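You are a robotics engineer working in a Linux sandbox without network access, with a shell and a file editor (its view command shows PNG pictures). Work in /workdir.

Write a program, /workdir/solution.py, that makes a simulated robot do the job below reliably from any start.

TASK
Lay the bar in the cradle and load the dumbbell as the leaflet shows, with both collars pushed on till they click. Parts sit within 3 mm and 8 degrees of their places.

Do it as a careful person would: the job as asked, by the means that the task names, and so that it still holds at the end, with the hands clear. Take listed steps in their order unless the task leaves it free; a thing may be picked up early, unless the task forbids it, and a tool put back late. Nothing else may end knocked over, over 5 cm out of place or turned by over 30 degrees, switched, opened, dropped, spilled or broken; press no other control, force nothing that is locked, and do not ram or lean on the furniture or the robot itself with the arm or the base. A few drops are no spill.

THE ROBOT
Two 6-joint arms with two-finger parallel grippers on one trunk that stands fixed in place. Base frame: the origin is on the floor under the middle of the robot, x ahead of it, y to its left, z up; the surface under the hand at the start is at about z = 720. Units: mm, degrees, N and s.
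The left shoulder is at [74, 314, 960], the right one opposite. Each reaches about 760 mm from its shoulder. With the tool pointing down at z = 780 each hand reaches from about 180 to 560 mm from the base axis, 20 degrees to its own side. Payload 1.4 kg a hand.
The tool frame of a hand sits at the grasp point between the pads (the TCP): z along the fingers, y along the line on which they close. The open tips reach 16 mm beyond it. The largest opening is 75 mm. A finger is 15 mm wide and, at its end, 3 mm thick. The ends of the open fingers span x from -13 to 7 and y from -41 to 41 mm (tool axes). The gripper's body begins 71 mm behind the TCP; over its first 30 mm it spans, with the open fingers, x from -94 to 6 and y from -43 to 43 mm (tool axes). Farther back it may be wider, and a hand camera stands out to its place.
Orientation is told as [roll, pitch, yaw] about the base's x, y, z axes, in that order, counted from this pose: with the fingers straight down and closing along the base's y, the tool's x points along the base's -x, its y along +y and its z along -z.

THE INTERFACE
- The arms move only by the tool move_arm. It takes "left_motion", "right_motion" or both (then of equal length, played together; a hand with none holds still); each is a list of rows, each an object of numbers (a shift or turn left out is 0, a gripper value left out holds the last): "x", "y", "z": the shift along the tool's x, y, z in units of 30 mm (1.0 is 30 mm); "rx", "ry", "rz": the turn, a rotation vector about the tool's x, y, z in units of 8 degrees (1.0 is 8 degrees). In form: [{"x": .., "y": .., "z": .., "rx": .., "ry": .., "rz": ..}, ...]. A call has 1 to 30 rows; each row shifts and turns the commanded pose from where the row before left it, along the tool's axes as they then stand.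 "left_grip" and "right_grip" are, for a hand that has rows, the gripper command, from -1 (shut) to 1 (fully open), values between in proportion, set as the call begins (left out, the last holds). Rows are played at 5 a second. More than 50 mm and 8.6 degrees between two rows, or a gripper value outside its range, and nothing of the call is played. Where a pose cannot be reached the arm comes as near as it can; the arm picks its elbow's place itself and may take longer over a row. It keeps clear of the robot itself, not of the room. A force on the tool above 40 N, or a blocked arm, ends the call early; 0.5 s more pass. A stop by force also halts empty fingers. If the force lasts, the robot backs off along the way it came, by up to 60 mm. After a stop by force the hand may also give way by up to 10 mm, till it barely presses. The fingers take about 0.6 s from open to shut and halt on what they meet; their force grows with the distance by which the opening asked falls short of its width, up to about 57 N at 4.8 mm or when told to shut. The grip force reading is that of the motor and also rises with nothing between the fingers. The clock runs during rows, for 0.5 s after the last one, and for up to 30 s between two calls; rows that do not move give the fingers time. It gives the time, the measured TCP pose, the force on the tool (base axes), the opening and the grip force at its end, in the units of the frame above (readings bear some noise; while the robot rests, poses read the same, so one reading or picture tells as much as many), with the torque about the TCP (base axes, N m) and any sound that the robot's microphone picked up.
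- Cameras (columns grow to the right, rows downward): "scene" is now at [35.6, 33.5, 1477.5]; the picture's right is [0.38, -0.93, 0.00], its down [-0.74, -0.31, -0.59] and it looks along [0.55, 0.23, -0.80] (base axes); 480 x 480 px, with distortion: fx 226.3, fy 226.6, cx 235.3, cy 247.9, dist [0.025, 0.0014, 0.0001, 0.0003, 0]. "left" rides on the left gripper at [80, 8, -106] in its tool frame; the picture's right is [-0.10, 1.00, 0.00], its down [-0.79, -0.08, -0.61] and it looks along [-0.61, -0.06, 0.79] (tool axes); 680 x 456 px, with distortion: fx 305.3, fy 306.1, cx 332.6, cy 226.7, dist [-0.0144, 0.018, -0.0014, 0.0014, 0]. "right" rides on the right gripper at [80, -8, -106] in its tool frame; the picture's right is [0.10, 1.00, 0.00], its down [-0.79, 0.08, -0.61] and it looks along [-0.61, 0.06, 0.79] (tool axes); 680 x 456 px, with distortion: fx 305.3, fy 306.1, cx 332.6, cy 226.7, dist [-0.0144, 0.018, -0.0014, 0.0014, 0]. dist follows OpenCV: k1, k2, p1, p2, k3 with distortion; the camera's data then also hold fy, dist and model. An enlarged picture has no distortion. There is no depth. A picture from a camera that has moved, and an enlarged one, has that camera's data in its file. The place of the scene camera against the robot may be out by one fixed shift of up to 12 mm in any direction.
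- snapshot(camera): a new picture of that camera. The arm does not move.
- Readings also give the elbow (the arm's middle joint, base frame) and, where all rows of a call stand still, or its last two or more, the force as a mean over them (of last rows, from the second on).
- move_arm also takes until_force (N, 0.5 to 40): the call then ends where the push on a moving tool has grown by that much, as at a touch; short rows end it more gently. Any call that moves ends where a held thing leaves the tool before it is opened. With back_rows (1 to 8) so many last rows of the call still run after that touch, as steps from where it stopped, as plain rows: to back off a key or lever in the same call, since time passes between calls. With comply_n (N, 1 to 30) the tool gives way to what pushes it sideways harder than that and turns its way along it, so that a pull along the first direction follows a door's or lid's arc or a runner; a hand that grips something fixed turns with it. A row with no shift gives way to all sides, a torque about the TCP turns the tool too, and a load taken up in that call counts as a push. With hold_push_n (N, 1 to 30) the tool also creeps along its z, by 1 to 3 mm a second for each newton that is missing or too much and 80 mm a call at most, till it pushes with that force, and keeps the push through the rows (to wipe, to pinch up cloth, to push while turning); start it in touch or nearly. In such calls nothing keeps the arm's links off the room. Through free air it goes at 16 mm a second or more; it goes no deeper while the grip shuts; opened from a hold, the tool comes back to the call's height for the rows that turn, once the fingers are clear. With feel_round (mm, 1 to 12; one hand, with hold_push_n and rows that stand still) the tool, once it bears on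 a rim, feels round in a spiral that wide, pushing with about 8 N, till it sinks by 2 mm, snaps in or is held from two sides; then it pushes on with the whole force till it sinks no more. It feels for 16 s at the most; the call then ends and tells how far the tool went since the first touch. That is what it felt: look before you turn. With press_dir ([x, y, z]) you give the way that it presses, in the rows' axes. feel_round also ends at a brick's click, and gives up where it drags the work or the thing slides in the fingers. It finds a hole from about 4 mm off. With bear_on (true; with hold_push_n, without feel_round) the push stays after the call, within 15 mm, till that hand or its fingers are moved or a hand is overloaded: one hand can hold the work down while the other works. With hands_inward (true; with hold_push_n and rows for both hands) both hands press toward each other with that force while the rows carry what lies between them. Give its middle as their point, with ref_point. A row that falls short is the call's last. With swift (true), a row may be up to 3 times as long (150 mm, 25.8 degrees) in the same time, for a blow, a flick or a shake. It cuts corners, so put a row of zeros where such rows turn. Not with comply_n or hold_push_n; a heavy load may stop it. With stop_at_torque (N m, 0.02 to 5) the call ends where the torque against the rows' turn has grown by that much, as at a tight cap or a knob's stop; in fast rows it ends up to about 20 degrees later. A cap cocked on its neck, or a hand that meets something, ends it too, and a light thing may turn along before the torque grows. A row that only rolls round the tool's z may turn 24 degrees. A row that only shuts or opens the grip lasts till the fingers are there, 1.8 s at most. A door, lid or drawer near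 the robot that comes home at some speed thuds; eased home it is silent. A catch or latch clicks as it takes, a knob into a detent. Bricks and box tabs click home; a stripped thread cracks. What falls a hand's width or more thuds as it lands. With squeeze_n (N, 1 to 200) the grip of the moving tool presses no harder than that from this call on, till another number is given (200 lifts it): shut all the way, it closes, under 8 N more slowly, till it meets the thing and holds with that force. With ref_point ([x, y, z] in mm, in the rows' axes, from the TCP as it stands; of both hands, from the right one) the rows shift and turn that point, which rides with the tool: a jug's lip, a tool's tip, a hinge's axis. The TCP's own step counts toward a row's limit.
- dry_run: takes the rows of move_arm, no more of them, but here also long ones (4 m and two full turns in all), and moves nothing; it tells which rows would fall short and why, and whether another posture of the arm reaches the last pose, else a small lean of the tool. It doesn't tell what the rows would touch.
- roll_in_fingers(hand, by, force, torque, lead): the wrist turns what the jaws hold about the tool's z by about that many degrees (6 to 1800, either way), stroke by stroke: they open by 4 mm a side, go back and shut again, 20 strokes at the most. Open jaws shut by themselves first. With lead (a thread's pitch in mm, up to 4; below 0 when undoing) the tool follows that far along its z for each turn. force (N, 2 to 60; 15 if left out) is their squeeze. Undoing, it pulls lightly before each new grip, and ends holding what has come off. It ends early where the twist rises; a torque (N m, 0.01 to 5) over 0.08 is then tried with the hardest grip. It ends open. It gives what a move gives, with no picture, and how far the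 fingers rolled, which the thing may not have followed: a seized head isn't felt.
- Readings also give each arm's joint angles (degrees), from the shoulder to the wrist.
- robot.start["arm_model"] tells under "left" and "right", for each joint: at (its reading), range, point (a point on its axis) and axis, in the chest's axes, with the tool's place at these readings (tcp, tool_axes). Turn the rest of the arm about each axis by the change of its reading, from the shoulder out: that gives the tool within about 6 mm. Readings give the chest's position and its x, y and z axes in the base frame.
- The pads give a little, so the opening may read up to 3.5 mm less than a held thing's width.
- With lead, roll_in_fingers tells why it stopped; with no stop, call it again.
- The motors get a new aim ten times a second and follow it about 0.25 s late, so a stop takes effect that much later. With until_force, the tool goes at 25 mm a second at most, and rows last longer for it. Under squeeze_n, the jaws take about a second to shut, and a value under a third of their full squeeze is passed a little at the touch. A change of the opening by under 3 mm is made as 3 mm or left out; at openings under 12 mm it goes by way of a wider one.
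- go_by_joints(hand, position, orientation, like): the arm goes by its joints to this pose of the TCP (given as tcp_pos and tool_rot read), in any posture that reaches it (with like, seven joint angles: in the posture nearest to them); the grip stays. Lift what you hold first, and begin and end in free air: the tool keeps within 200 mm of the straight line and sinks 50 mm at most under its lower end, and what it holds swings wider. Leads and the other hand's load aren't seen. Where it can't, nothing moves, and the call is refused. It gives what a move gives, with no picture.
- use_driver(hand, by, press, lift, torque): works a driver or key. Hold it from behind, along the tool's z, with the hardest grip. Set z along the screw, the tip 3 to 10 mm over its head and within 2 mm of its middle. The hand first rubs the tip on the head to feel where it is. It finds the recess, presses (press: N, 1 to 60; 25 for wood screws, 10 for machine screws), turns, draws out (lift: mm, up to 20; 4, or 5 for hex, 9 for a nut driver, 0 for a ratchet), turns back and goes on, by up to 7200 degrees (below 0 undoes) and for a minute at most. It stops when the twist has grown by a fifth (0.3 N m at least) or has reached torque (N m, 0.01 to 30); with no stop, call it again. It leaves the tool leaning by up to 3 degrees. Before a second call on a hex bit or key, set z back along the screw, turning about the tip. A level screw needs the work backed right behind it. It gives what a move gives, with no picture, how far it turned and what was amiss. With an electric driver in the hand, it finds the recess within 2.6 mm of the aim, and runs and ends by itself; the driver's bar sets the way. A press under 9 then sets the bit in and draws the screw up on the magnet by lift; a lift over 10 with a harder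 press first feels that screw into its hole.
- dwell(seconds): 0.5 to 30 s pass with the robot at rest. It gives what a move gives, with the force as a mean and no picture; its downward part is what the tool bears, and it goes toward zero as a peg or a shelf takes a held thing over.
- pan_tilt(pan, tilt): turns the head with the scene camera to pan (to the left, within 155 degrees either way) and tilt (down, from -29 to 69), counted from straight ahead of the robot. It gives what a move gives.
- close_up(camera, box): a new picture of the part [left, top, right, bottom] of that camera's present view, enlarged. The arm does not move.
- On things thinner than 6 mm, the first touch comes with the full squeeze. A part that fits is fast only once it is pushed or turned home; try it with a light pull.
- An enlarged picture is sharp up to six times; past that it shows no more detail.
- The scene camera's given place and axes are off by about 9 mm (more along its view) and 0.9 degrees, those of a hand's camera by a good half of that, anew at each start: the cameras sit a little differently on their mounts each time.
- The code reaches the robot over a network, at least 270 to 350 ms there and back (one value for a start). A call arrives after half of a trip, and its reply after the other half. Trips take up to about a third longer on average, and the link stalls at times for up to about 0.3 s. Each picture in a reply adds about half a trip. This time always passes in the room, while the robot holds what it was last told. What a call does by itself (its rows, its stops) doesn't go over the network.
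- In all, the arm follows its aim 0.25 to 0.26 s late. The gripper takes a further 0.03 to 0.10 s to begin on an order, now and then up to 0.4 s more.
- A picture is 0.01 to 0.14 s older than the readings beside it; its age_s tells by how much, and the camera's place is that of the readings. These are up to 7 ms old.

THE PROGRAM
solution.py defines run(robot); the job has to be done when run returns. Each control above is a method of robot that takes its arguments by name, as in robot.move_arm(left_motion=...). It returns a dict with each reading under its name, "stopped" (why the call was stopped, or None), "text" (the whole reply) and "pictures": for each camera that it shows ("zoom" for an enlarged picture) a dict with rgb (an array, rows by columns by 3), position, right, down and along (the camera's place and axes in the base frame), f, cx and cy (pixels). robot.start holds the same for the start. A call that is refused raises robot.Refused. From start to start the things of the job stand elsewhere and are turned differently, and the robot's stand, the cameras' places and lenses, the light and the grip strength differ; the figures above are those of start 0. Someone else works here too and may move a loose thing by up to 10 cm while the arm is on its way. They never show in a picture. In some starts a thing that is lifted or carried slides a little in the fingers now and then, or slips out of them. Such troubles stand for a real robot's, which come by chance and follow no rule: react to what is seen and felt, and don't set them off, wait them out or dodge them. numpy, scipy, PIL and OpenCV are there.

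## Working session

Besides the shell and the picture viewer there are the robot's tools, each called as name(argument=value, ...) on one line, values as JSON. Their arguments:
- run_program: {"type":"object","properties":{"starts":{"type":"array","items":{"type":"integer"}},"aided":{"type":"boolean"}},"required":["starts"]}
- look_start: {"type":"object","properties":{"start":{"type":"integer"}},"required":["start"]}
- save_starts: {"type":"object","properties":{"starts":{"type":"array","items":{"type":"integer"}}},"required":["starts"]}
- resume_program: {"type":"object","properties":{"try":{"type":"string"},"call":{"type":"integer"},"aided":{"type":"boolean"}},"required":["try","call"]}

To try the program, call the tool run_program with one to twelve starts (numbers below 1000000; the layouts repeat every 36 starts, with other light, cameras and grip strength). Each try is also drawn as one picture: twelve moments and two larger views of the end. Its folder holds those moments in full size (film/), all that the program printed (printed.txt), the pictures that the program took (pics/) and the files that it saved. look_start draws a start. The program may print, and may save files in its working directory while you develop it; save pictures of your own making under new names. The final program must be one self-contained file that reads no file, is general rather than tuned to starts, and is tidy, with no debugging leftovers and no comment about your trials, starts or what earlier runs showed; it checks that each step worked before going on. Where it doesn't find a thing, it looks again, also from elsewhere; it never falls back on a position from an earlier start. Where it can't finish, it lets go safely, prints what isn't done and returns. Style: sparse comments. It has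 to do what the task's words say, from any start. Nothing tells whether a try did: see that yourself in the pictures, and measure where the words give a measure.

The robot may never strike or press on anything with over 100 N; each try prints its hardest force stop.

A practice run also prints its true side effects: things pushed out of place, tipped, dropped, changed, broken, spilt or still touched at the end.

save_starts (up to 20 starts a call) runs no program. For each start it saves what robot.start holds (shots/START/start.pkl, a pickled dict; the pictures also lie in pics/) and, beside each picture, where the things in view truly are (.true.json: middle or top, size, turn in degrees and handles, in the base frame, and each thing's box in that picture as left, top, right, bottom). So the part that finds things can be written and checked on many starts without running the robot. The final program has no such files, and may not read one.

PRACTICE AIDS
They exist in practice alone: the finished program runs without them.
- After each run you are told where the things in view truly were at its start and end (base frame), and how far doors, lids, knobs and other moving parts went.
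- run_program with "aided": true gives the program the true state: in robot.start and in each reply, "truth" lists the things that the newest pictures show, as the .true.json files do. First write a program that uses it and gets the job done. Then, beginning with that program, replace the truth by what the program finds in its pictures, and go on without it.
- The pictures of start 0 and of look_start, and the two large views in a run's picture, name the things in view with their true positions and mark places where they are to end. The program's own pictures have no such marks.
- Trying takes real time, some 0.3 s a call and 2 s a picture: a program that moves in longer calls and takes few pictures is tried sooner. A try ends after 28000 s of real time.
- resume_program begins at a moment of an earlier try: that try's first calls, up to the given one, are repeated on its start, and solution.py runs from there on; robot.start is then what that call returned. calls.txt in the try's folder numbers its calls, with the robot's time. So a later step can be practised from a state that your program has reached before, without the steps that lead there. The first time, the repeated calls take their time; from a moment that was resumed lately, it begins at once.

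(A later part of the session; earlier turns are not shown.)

```bash
cd /workdir && wc -l src/*.py && cat build.sh && cat src/a_base.py src/b_shapes.py
```

```text
  160 src/a_base.py
  132 src/b_shapes.py
  246 src/c_view.py
  210 src/d_arm.py
   70 src/dev.py
  297 src/e_world.py
   23 src/exp_arm.py
  168 src/f_plan.py
  384 src/g_job.py
 1690 total
#!/bin/bash
cd /workdir; cat src/[a-h]_*.py src/dev.py ${1:-exp.py} > solution.py; python3 -c "import solution"
import functools
import itertools
import types

import cv2
import numpy as np
from scipy.spatial import ConvexHull
from scipy.spatial.transform import Rotation

EX, EY, EZ = np.eye(3)
DOWN = np.diag([-1.0, 1.0, -1.0])
TABLE = 720.0


# ---------------------------------------------------------------- poses

def unit(v):
    v = np.asarray(v, float)
    return v / np.maximum(np.linalg.norm(v, axis=-1, keepdims=True), 1e-12)


def norm(v):
    return float(np.linalg.norm(v))


def first(items):
    return items[0]


def rot(vec):
    return cv2.Rodrigues(np.asarray(vec, float).reshape(3, 1))[0]


def rotvec(R):
    return Rotation.from_matrix(R).as_rotvec()


def about(axis, degrees):
    return rot(unit(axis) * np.radians(degrees))


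def pose(p=(0, 0, 0), R=None):
    T = np.eye(4)
    T[:3, 3] = p
    if R is not None:
        T[:3, :3] = R
    return T


def inv(T):
    return pose(-T[:3, :3].T @ T[:3, 3], T[:3, :3].T)


def apply(T, points):
    return np.asarray(points, float) @ T[:3, :3].T + T[:3, 3]


def shifted(T, by):
    return pose(T[:3, 3] + by, T[:3, :3])


def gap(A, B):
    """Distance (mm) and angle (degrees) between two poses."""
    c = (np.trace(A[:3, :3].T @ B[:3, :3]) - 1) / 2
    return norm(A[:3, 3] - B[:3, 3]), float(np.degrees(np.arccos(np.clip(c, -1, 1))))


def blend(A, B, s):
    turn = rotvec(A[:3, :3].T @ B[:3, :3])
    return pose(A[:3, 3] + s * (B[:3, 3] - A[:3, 3]), A[:3, :3] @ rot(s * turn))


def upright(T, height):
    """The pose at a height over the table with the y axis of T made level."""
    return pose([*T[:2, 3], TABLE + height], rot(EZ * np.arctan2(-T[0, 1], T[1, 1])))


def hand_rot(yaw, lean):
    """Fingers down, leant forward by lean, then turned about the vertical."""
    return about(EZ, yaw) @ about(EY, -lean) @ DOWN


# ---------------------------------------------------------------- kinematics

class Chain:
    """Six-joint model of one arm; angles in radians."""

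    def __init__(self, start, side):
        m = start["arm_model"][side]
        use = [0, 1, 3, 4, 5, 6]
        chest = np.array(start["chest position"], float)
        self.at = np.radians(m["at"])[use]
        self.range = np.radians(m["range"])[use]
        self.range[2, 0] += np.radians(16.5)  # keeps the elbow off full stretch
        self.point = np.array(m["point"], float)[use] + chest
        self.axis = unit(np.array(m["axis"], float)[use])
        R = Rotation.from_matrix(np.array(m["tool_axes"]).T).as_matrix()
        self.tool = pose(m["tcp"] + chest, R)
        p, a = self.point, self.axis
        wrist = p[5] + a[5] * ((p[4] - p[5]) @ a[5])
        self.wrist = apply(inv(self.tool), wrist)
        out = np.cross(a[1], EZ)
        self.heading = np.arctan2(out[1], out[0])
        flat = [complex((x - p[0]) @ out, x[2]) for x in (p[1], p[2], p[3], wrist)]
        self.shoulder = flat[0]
        self.links = np.diff(flat)
        self.sign5 = np.sign(a[4] @ np.cross(R[:, 2], a[1]))
        self.sign6 = np.sign(a[5] @ R[:, 2])
        self.wrist_at = self._wrist_angles(R, a[1])

    @staticmethod
    def _wrist_angles(R, across):
        n = np.cross(across, R[:, 2])
        return np.array([np.arcsin(np.clip(R[:, 2] @ across, -1, 1)), np.arctan2(-n @ R[:, 1], n @ R[:, 0])])

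    def frames(self, q):
        T = np.eye(4)
        points, axes = [], []
        for p, a, d in zip(self.point, self.axis, q - self.at):
            points.append(apply(T, p))
            axes.append(T[:3, :3] @ a)
            R = rot(a * d)
            T = T @ pose(p - R @ p, R)
        return T @ self.tool, np.array(points), np.array(axes)

    def fk(self, q):
        return self.frames(q)[0]

    def jacobian(self, q, at=None):
        T, points, axes = self.frames(q)
        at = T[:3, 3] if at is None else at
        return np.vstack([np.cross(axes, at - points).T, axes.T])

    def ik(self, T):
        """Joint angles for a tool pose, or None where the arm is too short."""
        R = T[:3, :3]
        w = apply(T, self.wrist)
        dx, dy = w[:2] - self.point[0][:2]
        heading = np.arctan2(dy, dx)
        out = np.array([np.cos(heading), np.sin(heading), 0])
        last = complex(R[:, 2] @ out, R[2, 2])
        l1, l2, l3 = abs(self.links)
        reach = complex(np.hypot(dx, dy), w[2]) - l3 * last / abs(last) - self.shoulder
        c = (abs(reach) ** 2 - l1 * l1 - l2 * l2) / (2 * l1 * l2)
        if abs(c) > 1:
            return None
        bend = np.exp(-1j * np.arccos(c))
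        upper = reach / (l1 + l2 * bend)
        turn = -np.angle(np.array([upper, upper * bend, last]) / self.links)
        d5, d6 = self._wrist_angles(R, np.array([-out[1], out[0], 0])) - self.wrist_at
        q = self.at + [(heading - self.heading) * self.axis[0][2], turn[0], turn[1] - turn[0],
                       turn[2] - turn[1], d5 * self.sign5, d6 * self.sign6]
        mid = self.range.mean(1)
        return (q - mid + np.pi) % (2 * np.pi) - np.pi + mid

    def margin(self, q):
        """Degrees to the nearest joint end."""
        if q is None:
            return -90.0
        return float(np.degrees(min((q - self.range[:, 0]).min(), (self.range[:, 1] - q).min())))


# ---------------------------------------------------------------- shapes

def box(xs, ys, zs):
    return np.array([[x, y, z] for x in xs for y in ys for z in zs], float)


def lathe(profile, n=48):
    """Points of a solid turned about y, from (radius, y) pairs."""
    a = np.arange(n) * 2 * np.pi / n
    return np.vstack([np.c_[r * np.cos(a), np.full(n, y), r * np.sin(a)] for r, y in profile])


class Shape:
    """A union of convex solids, with sample points along their edges."""

    def __init__(self, solids, step=2.5):
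        self.planes, rows = [], []
        for k, points in enumerate(solids):
            hull = ConvexHull(points)
            normals = hull.equations[:, :3]
            self.planes.append(np.unique(hull.equations.round(4), axis=0))
            for i, m in zip(*np.nonzero(hull.neighbors > np.arange(len(normals))[:, None])):
                j = hull.neighbors[i, m]
                if normals[i] @ normals[j] < 0.9999:
                    a, b = points[np.delete(hull.simplices[i], m)]
                    n = max(1, round(norm(b - a) / step))
                    rest = [*unit(b - a), *normals[i], *normals[j], k]
                    rows += [[*(a + (b - a) * (t + 0.5) / n), *rest] for t in range(n)]
        self.points, self.tangent, self.face1, self.face2, solid = np.hsplit(np.array(rows), [3, 6, 9, 12])
        self.solid = solid[:, 0]
        self.few = np.random.default_rng(0).permutation(self.points)[:500]
        self.radius = np.linalg.norm(self.points, axis=1).max()

    def hides(self, eye, points, grow, far=1.0, own=None):
        """Which sight lines meet the shape before far times the distance of their point."""
        hidden = np.zeros(len(points), bool)
        if not len(points) or np.linalg.norm(np.cross(unit(points - eye), eye), axis=1).min() > self.radius + grow:
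            return hidden
        for k, planes in enumerate(self.planes):
            rate = (points - eye) @ planes[:, :3].T + 1e-9
            t = (grow - planes[:, :3] @ eye - planes[:, 3]) / rate
            hit = np.where(rate < 0, t, 0).max(1) < np.where(rate > 0, t, far).min(1)
            hidden |= hit if own is None else hit & (own != k)
        return hidden

    def outline(self, eye, creases=False):
        """Silhouette points seen from eye, with their outward normals; on request all sharp edges too."""
        sight = eye - self.points
        first, second = ((sight * face).sum(1) > 0 for face in (self.face1, self.face2))
        sharp = creases & first & ((self.face1 * self.face2).sum(1) < 0.5)
        i = np.nonzero((first != second) | sharp)[0]
        i = i[~self.hides(eye, self.points[i], 0.4, 1.0 if creases else 3.0, self.solid[i])]
        normals = unit(np.cross(self.tangent[i], sight[i]))
        return self.points[i], normals * np.sign((normals * (self.face1[i] + self.face2[i])).sum(1))[:, None]

    def distance(self, points):
        return np.min([(points @ p[:, :3].T + p[:, 3]).max(1) for p in self.planes], axis=0)


GRIP_END, SHOULDER, BAR_END, SLEEVE, GRIP = 58.0, 66.0, 119.0, 12.5, 14.0
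SEAT_HEIGHT = 68.0
TIP = 16.0


def forked_stand(base, inner, outer, top, mouth, notch):
    """A plate with two notched posts."""
    solids = [base]
    for s in (-1, 1):
        ys = (s * inner, s * outer)
        solids.append(box((-24, 24), ys, (1, notch)))
        horn = ((25.8, 1), (25.8, top), (mouth, top), (15, top - 4.7), (15, 1))
        solids += [np.array([[t * x, y, z] for y in ys for x, z in horn]) for t in (-1, 1)]
    return solids


def bar_solids():
    solids = [lathe([(GRIP, -59), (GRIP, 59)], 32)]
    for s in (-1, 1):
        solids.append(lathe([(20.8, s * GRIP_END), (20.8, s * SHOULDER)], 32))
        solids.append(lathe([(SLEEVE, s * 65), (SLEEVE, s * (BAR_END - 2)), (SLEEVE - 2, s * BAR_END)], 32))
    return solids


def disc(radius, half, chamfer):
    r, h = radius - chamfer, half - chamfer
    return [lathe([(r, -half), (radius, -h), (radius, h), (r, half)], 2 * int(radius))]


# Sections of a finger: z, front x, back x, inner y, outer y.
FINGER = [(TIP, 6.7, -5.6, 0.0, 2.8), (-11.3, 7, -29.1, 0.9, 7.5), (-45, 7, -56.6, 2.7, 21.7), (-64, 7, -94, 4, 30)]


def finger_solids(opening, sections):
    return [np.array([[x, s * (opening / 2 + y), z] for z, front, back, inner, outer in sections[k:k + 2]
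                      for x in (front, back) for y in (inner, outer)])
            for s in (-1, 1) for k in range(len(sections) - 1)]


@functools.lru_cache(maxsize=200)
def finger_shape(opening):
    return Shape(finger_solids(opening, FINGER[:3]), 1.5)


@functools.lru_cache(maxsize=200)
def hand_shape(opening, camera_y=None):
    wide = max(52, opening / 2 + 31)
    solids = [box((-100, 8), (-wide, wide), (-95, -62)), box((-100, -14), (-30, 30), (-200, -95))]
    if camera_y is not None:
        solids.append(box((70, 98), (camera_y - 14, camera_y + 14), (-128, -98)))
    return Shape(finger_solids(opening, FINGER) + solids, 7)


class Kind:
    def __init__(self, colour, solids, radius=0.0, half=0.0, weight=0.0, slot_height=0.0, step=2.5):
        self.colour, self.shape = colour, Shape(solids, step)
        self.radius, self.half, self.weight, self.slot_height = radius, half, weight, slot_height
        if slot_height:
            walls = box((-0.66 * radius, 0.66 * radius), (-half - 5, half + 5), (-slot_height, -0.6 * radius))
            self.slot = Kind("slot", [walls], step=4)


CRADLE = Kind("dark", forked_stand(box((-44.8, 44.8), (-60, 60), (0, 5.7)), 43.1, 56.9, 73.8, 19.2, 51)
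              + [box((-66.2, 66.2), (-11.2, 11.2), (0, 3))])
BAR = Kind("steel", bar_solids(), 21, BAR_END, 5.3)
BLUE = Kind("blue", disc(47.7, 7, 2), 48, 7, 4.9, 58, 1.5)
YELLOW = Kind("yellow", disc(36.8, 5.5, 2), 37, 5.5, 2.5, 47, 1.5)
COLLAR = Kind("red", disc(21.8, 11, 1.6), 22, 11, 0.5, 32, 1.5)
BAR_REST = Kind("wood", forked_stand(box((-26, 26), (-55, 55), (0, 6)), 41.2, 52.8, 34, 16, 18))
LEAFLET = Kind("paper", [np.array([[x, y, z] for y in (-210, 210) for x, z in ((0, 0), (193, 0), (134, 265))], float)],
               step=8)
```

```bash
cd /workdir && cat src/c_view.py src/d_arm.py
```

```text
# ---------------------------------------------------------------- pictures

PAINTS = ("blue", "yellow", "red")


def ramp(x, low, high):
    return np.clip((x - low) / (high - low), 0, 1)


def chroma(rgb):
    """Blue against red, green against both, and brightness, all as logarithms."""
    r, g, b = np.moveaxis(np.log(np.asarray(rgb, np.float32) + 6), -1, 0)
    return np.stack([b - r, g - (r + b) / 2, g], -1)


def likeness(colour, c, table):
    """How well colours suit a material, judged against the colour of the table."""
    u, v, w = np.moveaxis(c - table, -1, 0)
    glare = 0.8 * ramp(c[..., 2], 5.49, 5.53)
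    if colour == "blue":
        return np.maximum(ramp(u, 0.5, 0.8), 0.6 * glare)
    if colour == "yellow":
        return np.maximum(ramp(v - 0.1 * u, 0.09, 0.2) * ramp(w, -1.6, -1.1) * ramp(-u, 0, 0.15), glare)
    if colour == "red":
        return ramp(-v - 0.3 * u, 0.17, 0.35) * ramp(-v, 0.05, 0.15) * ramp(0.3 * v - u, -0.25, -0.1)
    if colour == "wood":
        return ramp(-u - 2 * v, 0.08, 0.18) * ramp(v, -0.2, -0.1) * ramp(w, -1.0, -0.7) * ramp(u, -0.8, -0.6)
    if colour == "paper":
        return ramp(0.15 * u - v, 0.025, 0.055) * ramp(u, -0.03, 0.03) * ramp(-u, -0.4, -0.3) * ramp(w, -0.5, -0.3)
    grey = ramp(u, 0.1, 0.22) * ramp(-u, -0.8, -0.6)
    if colour == "dark":
        return grey * ramp(-w, -0.2, 0.1)
    if colour == "finger":
        return np.maximum(ramp(-w, 0.1, 0.8), 0.7 * grey)
    return grey * ramp(w, -0.6, -0.25)


def sample(image, uv):
    uv = np.asarray(uv, np.float32)
    return cv2.remap(image, uv[..., 0], uv[..., 1], cv2.INTER_LINEAR, borderMode=cv2.BORDER_REPLICATE)


class View:
    """A picture without distortion, and the camera's pose as the robot tells it."""

    def __init__(self, camera, picture):
        self.camera = camera
        rgb, self.f = np.ascontiguousarray(picture["rgb"]), picture["f"]
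        self.centre = np.array([picture["cx"], picture["cy"]]) - 0.5
        self.size = np.array(rgb.shape[1::-1])
        if picture.get("dist") is not None:
            ideal = np.array([[self.f, 0, self.centre[0]], [0, self.f, self.centre[1]], [0, 0, 1]])
            K = ideal.copy()
            K[1, 1] = picture.get("fy", self.f)
            maps = cv2.initUndistortRectifyMap(K, np.array(picture["dist"], float), None, ideal,
                                               rgb.shape[1::-1], cv2.CV_32FC1)
            rgb = cv2.remap(rgb, *maps, cv2.INTER_CUBIC, borderMode=cv2.BORDER_REPLICATE)
        self.rgb = cv2.GaussianBlur(rgb.astype(np.float32), (0, 0), 0.7)
        axes = np.array([picture[k] for k in ("right", "down", "along")], float).T
        self.told = pose(picture["position"], Rotation.from_matrix(axes).as_matrix())
        self.chroma = chroma(self.rgb)
        self.table = None
        self._maps = {}

    def project(self, X):
        return X[..., :2] / np.maximum(X[..., 2:], 1) * self.f + self.centre

    def shows(self, X, border=5):
        uv = self.project(X)
        return (X[..., 2] > 25) & (uv > border).all(-1) & (uv < self.size - 1 - border).all(-1)

    def map(self, colour, blur=0):
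        if (colour, blur) not in self._maps:
            self._maps[colour, blur] = (cv2.blur(self.map(colour), (2 * blur + 1,) * 2) if blur else
                                        likeness(colour, self.chroma, self.table).astype(np.float32))
        return self._maps[colour, blur]

    def contrast(self, colour, uv, normals, width):
        """For each candidate outline: how much more the inside has the colour than the outside."""
        image = self.map(colour, int(width * 0.7))
        return (sample(image, uv - width * normals) - sample(image, uv + width * normals)).mean(-1)

    def edges(self, colour, uv, normals, reach):
        """For every half pixel along each normal: where the likeliest edge nearby lies, and how clear it is."""
        t = np.arange(-2 * reach - 7, 2 * reach + 8) / 2
        line = uv[:, None] + normals[:, None] * t[:, None]
        along = normals[:, None, ::-1] * [1, -1]
        rgb = sum(sample(self.rgb, line + k * along) for k in (-1, 0, 1)) / 3
        c = chroma(rgb)
        like = likeness(colour, c, self.table)
        sheen = 0.5 * ramp(c[..., 2] - self.table[2], 0.1, 0.3) * ramp(c[..., 0] - self.table[0], 0, 0.15)
        inside, outside = np.maximum(like, sheen * (colour in PAINTS))[:, 3:-11], like[:, 12:-2]
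        suits = (inside + 0.2) * (1.15 - outside) + {"steel": 0.8, "finger": 0.3, "dark": 0.4}.get(colour, 0)
        slope = np.linalg.norm(rgb[:, 2:] - rgb[:, :-2], axis=-1)
        a, b, c, t = slope[:, 5:-7], slope[:, 6:-6], slope[:, 7:-5], t[7:-7]
        sharp = 1 - np.minimum(slope[:, 1:-11], slope[:, 11:-1]) / (b + 1e-6)
        clear = ((b >= a) & (b > c)) * ramp(b, 2.5, 14) * ramp(sharp, 0.35, 0.75) * np.minimum(suits, 1)
        place = t + 0.25 * np.clip((a - c) / np.minimum(a - 2 * b + c, -1e-6), -1, 1)
        best = (clear[:, None] / (1 + ((t - t[:, None]) / 2) ** 2)).argmax(2)
        return np.take_along_axis(place, best, 1), np.take_along_axis(clear, best, 1)


# ---------------------------------------------------------------- estimation

def twist(d):
    return pose(d[:3], rot(d[3:]))


def adjoint(T):
    R = T[:3, :3]
    return np.block([[R, np.cross(T[:3, 3], R.T).T], [np.zeros((3, 3)), R]])


def spread(mm, degrees):
    """Covariance of a twist."""
    return np.diag(np.r_[np.broadcast_to(mm, 3), np.radians(np.broadcast_to(degrees, 3))] ** 2)


class Filter:
    """One Kalman filter over all poses and calibration terms, in blocks of six."""

    def __init__(self):
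        self.blocks = []
        self.cov = np.zeros((0, 0))

    def add(self, value, cov):
        block = types.SimpleNamespace(value=value, at=slice(len(self.cov), len(self.cov) + 6))
        self.blocks.append(block)
        self.cov = np.pad(self.cov, (0, 6))
        self.loosen(block, cov)
        return block

    def loosen(self, block, cov):
        self.cov[block.at, block.at] += cov

    def rows(self, *parts):
        H = np.zeros((6, len(self.cov)))
        for block, matrix in parts:
            H[:, block.at] += matrix
        return H

    def reset(self, block, value, H, cov):
        """Give a block a new value, whose error is H times the state's plus noise."""
        F = np.eye(len(self.cov))
        F[block.at] = H
        self.cov = F @ self.cov @ F.T
        block.value = value
        self.loosen(block, cov)

    def update(self, H, prior, moved, posterior):
        """Take in that H times the state, of covariance prior, was found to have moved."""
        gain = self.cov @ H.T @ np.linalg.inv(prior)
        self.cov -= gain @ (prior - posterior) @ gain.T
        self.cov = (self.cov + self.cov.T) / 2
        step = gain @ moved
        for block in self.blocks:
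            d = step[block.at]
            if block.value.ndim == 1:
                block.value = block.value + d
                continue
            block.value, carry = block.value @ twist(d), adjoint(inv(twist(d)))
            self.cov[block.at] = carry @ self.cov[block.at]
            self.cov[:, block.at] = self.cov[:, block.at] @ carry.T


def image_outline(view, M, outline, most=None):
    """Pixels of a body's outline, their normals, and their change with a twist of the body."""
    points, normals = (a[::len(a) // most + 1] if most else a for a in outline(M))
    X, R = apply(M, points), M[:3, :3]
    rates = (R[None, :2] - (X[:, :2] / X[:, 2:])[..., None] * R[2]) * (view.f / X[:, 2])[:, None, None]
    rates = np.concatenate([rates, np.cross(points[:, None], rates)], -1)
    return view.project(X), unit((normals @ R.T)[:, :2]), rates


def rough_fit(view, M, prior, outlines):
    """The twist from the pose M (camera frame) that best lays coloured outlines on the picture."""
    rng = np.random.default_rng(0)
    stiffness = np.linalg.inv(prior)
    d, cov = np.zeros(6), prior * 1.5
    for _ in range(10):
        parts = [(colour, *image_outline(view, M @ twist(d), outline, 120)) for colour, outline in outlines]
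        parts = [part for part in parts if len(part[1]) >= 15]
        if not parts:
            return None
        tries = rng.normal(size=(700, 6)) @ np.linalg.cholesky(cov).T
        merit, widest = -0.004 * (((d + tries) @ stiffness) * (d + tries)).sum(1), 0
        for colour, uv, normals, rates in parts:
            J = np.einsum("ni,nij->nj", normals, rates)
            width = np.sqrt(((J @ cov) * J).sum(1).mean())
            widest = max(widest, width)
            moved = uv + (rates @ tries.T).transpose(2, 0, 1)
            merit += view.contrast(colour, moved, normals, np.clip(width / 2, 2.5, 10)) / len(parts) ** 0.5
        if widest < 2:
            break
        best = tries[np.argsort(-merit)[:20]]
        d, cov = d + best[:6].mean(0), np.cov(best.T) + 0.08 * cov
    return d


def edge_fit(view, colour, M, prior, outline, d, reach, starts):
    """Improve the twist d on the picture's edges, from a number of starts around it."""
    uv, normals, rates = image_outline(view, M @ twist(d), outline, 400)
    if len(uv) < 15:
        return None
    place, clear = view.edges(colour, uv, normals, reach)
    # Points on one stretch of outline err together, so they share one vote.
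    alike = (normals @ normals.T - 1) / 0.35 ** 2 - ((uv - uv[:, None]) ** 2).sum(2) / (2 * 40 ** 2)
    vote = 1 / (4 + np.exp(alike).sum(1))
    # The last unknown is a common shift of all edges, as blur and glare make it.
    J = np.c_[np.einsum("ni,nij->nj", normals, rates), np.ones(len(uv))]
    base = np.pad(np.linalg.inv(prior), (0, 1))
    base[6, 6] = 0.35 ** -2
    scatter = np.linalg.cholesky(np.linalg.inv(base / 4 + J.T @ J / len(J) * (4 / reach) ** 2))
    steps = np.random.default_rng(0).normal(size=(starts, 7)) @ scatter.T * np.linspace(0, 1.2, starts)[:, None]
    d, i, squares = np.r_[d, 0], np.arange(len(J)), (J[:, :, None] * J[:, None]).reshape(-1, 49)

    def nearest():
        at = steps @ J.T
        j = np.rint(2 * (at + reach)).astype(int).clip(0, 4 * reach)
        return place[i, j], clear[i, j], place[i, j] - at
    for scale in (3, 2, 1.5, 1.2, 1.2):
        offset, good, miss = nearest()
        weight = vote * good / (1 + (miss / scale) ** 2) ** 2 / 0.22 ** 2
        info = base + (weight @ squares).reshape(-1, 7, 7)
        steps = np.linalg.solve(info, ((weight * offset) @ J - base @ d)[..., None])[..., 0]
    _, good, miss = nearest()
    scores = (vote * good * np.exp(-0.5 * miss ** 2)).sum(1) - 0.08 * (((d + steps) @ base) * (d + steps)).sum(1)
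    k = scores.argmax()
    return types.SimpleNamespace(twist=(d + steps[k])[:6], cov=np.linalg.inv(info[k])[:6, :6], score=scores[k],
                                 support=vote @ ((abs(miss[k]) < 1.3) & (good[k] > 0.15)) / vote.sum())


def fit_outline(view, colour, M, prior, outline):
    """Fit a body's pose in the camera's frame to the edges in the picture.

    Gives the twist from M, its covariance, a score and the share of the outline that lies on edges,
    or None if too little of the body is in view.
    """
    starts = [np.zeros(6), rough_fit(view, M, prior, [(colour, outline)])]
    fits = [edge_fit(view, colour, M, prior, outline, d, 10, 80) for d in starts if d is not None]
    fit = max(filter(None, fits), key=lambda f: f.score, default=None)
    for reach, starts in ((5, 30), (3, 1)):
        fit = fit and edge_fit(view, colour, M, prior, outline, fit.twist, reach, starts)
    return fit


# ---------------------------------------------------------------- arms

STIFFNESS = np.array([80.0, 80, 80, 10, 8, 10]) * 1000
FRICTION = np.radians([0.38, 0.35, 0.35, 0.55, 0.6, 0.55])
FRICTION_PER_TORQUE = np.radians([0.09, 0.09, 0.08, 0.4, 0.4, 0.4]) / 1000
DRIFT = spread(1.6, 0.4)
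OPEN = 75.0


class Trouble(Exception):
    """A step did not work."""


class Arm:
    """One arm: its readings, its calibration and a controller for its soft, sticky joints."""

    def __init__(self, robot, side, filt):
        self.robot, self.side, self.filter = robot, side, filt
        self.sign = 1 if side == "left" else -1
        self.chain = Chain(robot.start, side)
        self.command = self.chain.tool
        self.camera_told = inv(self.chain.tool) @ View(side, robot.start["pictures"][side]).told
        self.held, self.bears, self.push = None, 0.0, np.zeros(3)
        self.way = np.zeros(6)
        self.lead = np.c_[np.zeros(6), FRICTION, np.ones(6)]
        self.lead_cov = np.tile(np.diag(np.square([0.005, 0.0025, 0.25])), (6, 1, 1))
        self.heard = ""
        self.read(robot.start)
        centre = adjoint(pose([350, 100 * self.sign, 850]))
        self.base = filt.add(np.eye(4), centre @ spread(14, 0.4) @ centre.T)
        self.offsets = filt.add(np.zeros(6), np.diag(np.radians([0.8, 1.2, 1.2, 2.5, 2.5, 2.5]) ** 2))
        self.flex = filt.add(np.zeros(6), np.diag(np.radians([0.05, 0.1, 0.1, 0.5, 0.6, 0.6]) ** 2))
        self.drift = filt.add(np.eye(4), DRIFT)
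        self.mount = filt.add(np.eye(4), spread([3, 3, 6], 0.3))
        self.seen_at = self.chain.tool
        middle = pose([380, 150 * self.sign, 830], DOWN)
        H = (adjoint(inv(middle)) @ self.rates(self.chain.ik(middle)))[:3]
        prior = H @ filt.cov @ H.T
        filt.update(H, prior, np.zeros(3), np.linalg.inv(np.linalg.inv(prior) + np.eye(3) / 8 ** 2))

    def read(self, reply):
        """Joint angles from both the rounded joint readings and the rounded tool pose."""
        q = np.radians(reply[self.side + "_joint angles"])[[0, 1, 3, 4, 5, 6]]
        T = self.chain.fk(q)
        turn = Rotation.from_euler("xyz", reply[self.side + "_tool_rot"], degrees=True).as_matrix() @ DOWN
        miss = np.r_[reply[self.side + "_tcp_pos"] - T[:3, 3], rotvec(turn @ T[:3, :3].T)]
        J = self.chain.jacobian(q)
        self.q = q + J.T @ np.linalg.solve(J @ J.T + np.diag(np.repeat([160, 1.1], 3) ** 2), miss)
        self.opening = round(max(reply[self.side + "_opening"], 0.0), 1)

    def torques(self, q):
        """Joint torques (N mm) from the arm's own weight, and from its load and its push."""
        tool, points, axes = self.chain.frames(q)
        own = np.zeros(6)
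        for at, weight, joints in ((points[1:3].mean(0), 14, 2), (points[2:4].mean(0), 10, 3),
                                   (points[3:5].mean(0), 4.5, 4), (apply(tool, [-44, 0, -108]), 11, 6)):
            own[:joints] -= weight * np.cross(axes, at - points)[:joints, 2]
        at = apply(tool, self.held.block.value[:3, 3]) if self.held else tool[:3, 3]
        return own, np.cross(axes, at - points) @ (-self.bears * EZ - self.push)

    def true_joints(self, q):
        return q + self.offsets.value + self.flex.value * sum(self.torques(q)) / 1000

    def pose_at(self, q):
        return self.base.value @ self.chain.fk(self.true_joints(q)) @ self.drift.value

    @property
    def T(self):
        return self.pose_at(self.q)

    @property
    def camera(self):
        return self.T @ self.camera_told @ self.mount.value

    def rates(self, q=None):
        """The hand's twist in the base frame for a change of the filter's state."""
        q = self.q if q is None else q
        _, points, axes = self.chain.frames(self.true_joints(q))
        screws = adjoint(self.base.value) @ np.c_[np.cross(points, axes), axes].T
        return self.filter.rows((self.base, adjoint(self.base.value)), (self.offsets, screws),
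                                (self.flex, screws * sum(self.torques(q)) / 1000),
                                (self.drift, adjoint(self.pose_at(q))))

    def sync(self, view):
        """Let the local error age with the way gone since the last picture."""
        told = view.told @ inv(self.camera_told)
        mm, degrees = gap(told, self.seen_at)
        keep = np.exp(-(25 + mm + 3 * degrees) / 300)
        self.filter.reset(self.drift, blend(np.eye(4), self.drift.value, keep),
                          self.filter.rows((self.drift, keep * np.eye(6))), (1 - keep ** 2) * DRIFT)
        self.seen_at = told

    def solver(self):
        """A quick inverse of pose_at, good enough for planning."""
        before, after, shift = inv(self.base.value), inv(self.drift.value), self.true_joints(self.q) - self.q

        def solve(T):
            q = self.chain.ik(before @ T @ after)
            return None if q is None else q - shift
        return solve

    def joints_for(self, T):
        true = self.chain.ik(inv(self.base.value) @ T @ inv(self.drift.value))
        if true is None:
            raise Trouble(f"the {self.side} arm cannot reach {T[:3, 3].round()}")
        q = true
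        for _ in range(2):
            q = q + true - self.true_joints(q)
        return q

    def play(self, commands, opening=None, **options):
        """Send commanded poses, one a row. Gives the reason of an early stop, if any."""
        poses = [self.command]
        for T in commands:
            mm, degrees = gap(poses[-1], T)
            n = int(max(mm / 48, degrees / 8.2)) + 1
            poses += [blend(poses[-1], T, (k + 1) / n) for k in range(n)]
        if opening is not None:
            options[self.side + "_grip"] = float(np.clip(2 * opening / OPEN - 1, -1, 1))
        for first in range(0, len(poses) - 1, 30):
            part = poses[first:first + 31]
            steps = [inv(A) @ B for A, B in zip(part, part[1:])]
            rows = [dict(zip(("x", "y", "z", "rx", "ry", "rz"),
                             np.r_[D[:3, 3] / 30, np.degrees(rotvec(D[:3, :3])) / 8].tolist())) for D in steps]
            reply = self.robot.move_arm(**{self.side + "_motion": rows}, **options)
            self.read(reply)
            self.heard += str(reply.get("heard", ""))
            self.command = part[-1]
            if reply["stopped"]:
                self.command = self.chain.fk(self.q)
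                self.way[:] = 0
                return reply["stopped"]
        return None

    def aim(self, q, way):
        """The joint command that brings the arm to q, going the given way, against its load and its friction."""
        own, load = self.torques(q)
        sag, friction, give = self.lead.T
        aim = q + sag + way * (friction + FRICTION_PER_TORQUE * abs(own + load)) - give * load / STIFFNESS
        return np.clip(aim, *(self.chain.range + np.radians([0.5, -0.5])).T)

    def learn(self, wanted, joints, travelled):
        """Correct the joints' sag, friction and give from where a move in free air has ended."""
        terms = np.c_[np.ones(6), self.way, -self.torques(wanted)[1] / STIFFNESS]
        for j in joints:
            cov, h = self.lead_cov[j], terms[j]
            cov += np.diag(np.square([0.004, 0.0012, 0.1])) * min(1, 0.06 + travelled)
            gain = cov @ h / (h @ cov @ h + np.radians(0.2) ** 2)
            self.lead[j] += gain * np.clip(wanted[j] - self.q[j], -0.02, 0.02)
            cov -= np.outer(gain, h @ cov)

    def send(self, aims, opening=None):
        stopped = self.play(map(self.chain.fk, aims), opening)
        if stopped:
            raise Trouble(f"the {self.side} arm {stopped}")

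    def follow(self, path, opening=None, free=True):
        """Move through joint angles, one set a row."""
        start, at, aims = self.q, self.q.copy(), []
        for q in path:
            moves = abs(q - at) > np.radians(0.1)
            self.way, at = np.where(moves, np.sign(q - at), self.way), np.where(moves, q, at)
            aims.append(self.aim(at, self.way))
        last = self.chain.ik(self.command)
        aims = np.array([aims[0] if last is None else last] * 2 + aims + aims[-1:] * 3)
        self.send(0.35 * aims[2:] + 0.45 * aims[1:-1] + 0.2 * aims[:-2], opening)
        if free:
            run = self.way * (at - np.vstack([start, *path])[-8:])
            self.learn(at, np.nonzero(run.max(0) > np.radians(0.5))[0], abs(at - start).max())

    def line(self, T, step=20.0, start=None):
        """Joint angles along the straight way to a pose."""
        start = self.T if start is None else start
        mm, degrees = gap(start, T)
        n = int(max(mm / step, degrees / min(6, step / 2))) + 1
        return [self.joints_for(blend(start, T, (k + 1) / n)) for k in range(n)]

    def slide(self, T, step=20.0, **options):
        self.follow(self.line(T, step), **options)

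    def miss(self, T):
        """How far the held thing, or else the fingertips, are from where a tool pose would have them."""
        at = self.held.block.value if self.held else pose(TIP / 2 * EZ)
        mm, degrees = gap(self.T @ at, T @ at)
        return np.hypot(mm, 0.4 * degrees)

    def settle(self, T, start, within, tries=3):
        """Run up to a pose from start till the hand stops close to it: in small steps the joints would stick."""
        for _ in range(tries):
            if self.miss(T) > within:
                self.follow(self.line(start, 6) + [self.joints_for(start)] * 2 + self.line(T, 4, start))

    def grip(self, opening, rows=4, **options):
        self.play([self.command] * rows, opening, **options)

    def take_command(self):
        """Set the commanded pose, which no reading tells, to the present one."""
        T = self.chain.fk(self.q)
        turn = Rotation.from_matrix(T[:3, :3] @ DOWN).as_euler("xyz", degrees=True)
        try:
            self.read(self.robot.go_by_joints(hand=self.side, position=T[:3, 3].tolist(), orientation=turn.tolist(),
                                              like=np.insert(np.degrees(self.q), 2, 0).tolist()))
        except self.robot.Refused:
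            pass
        self.command = T

    def shape(self, opening=None):
        return hand_shape(round(self.opening if opening is None else opening), 8 * self.sign)
```

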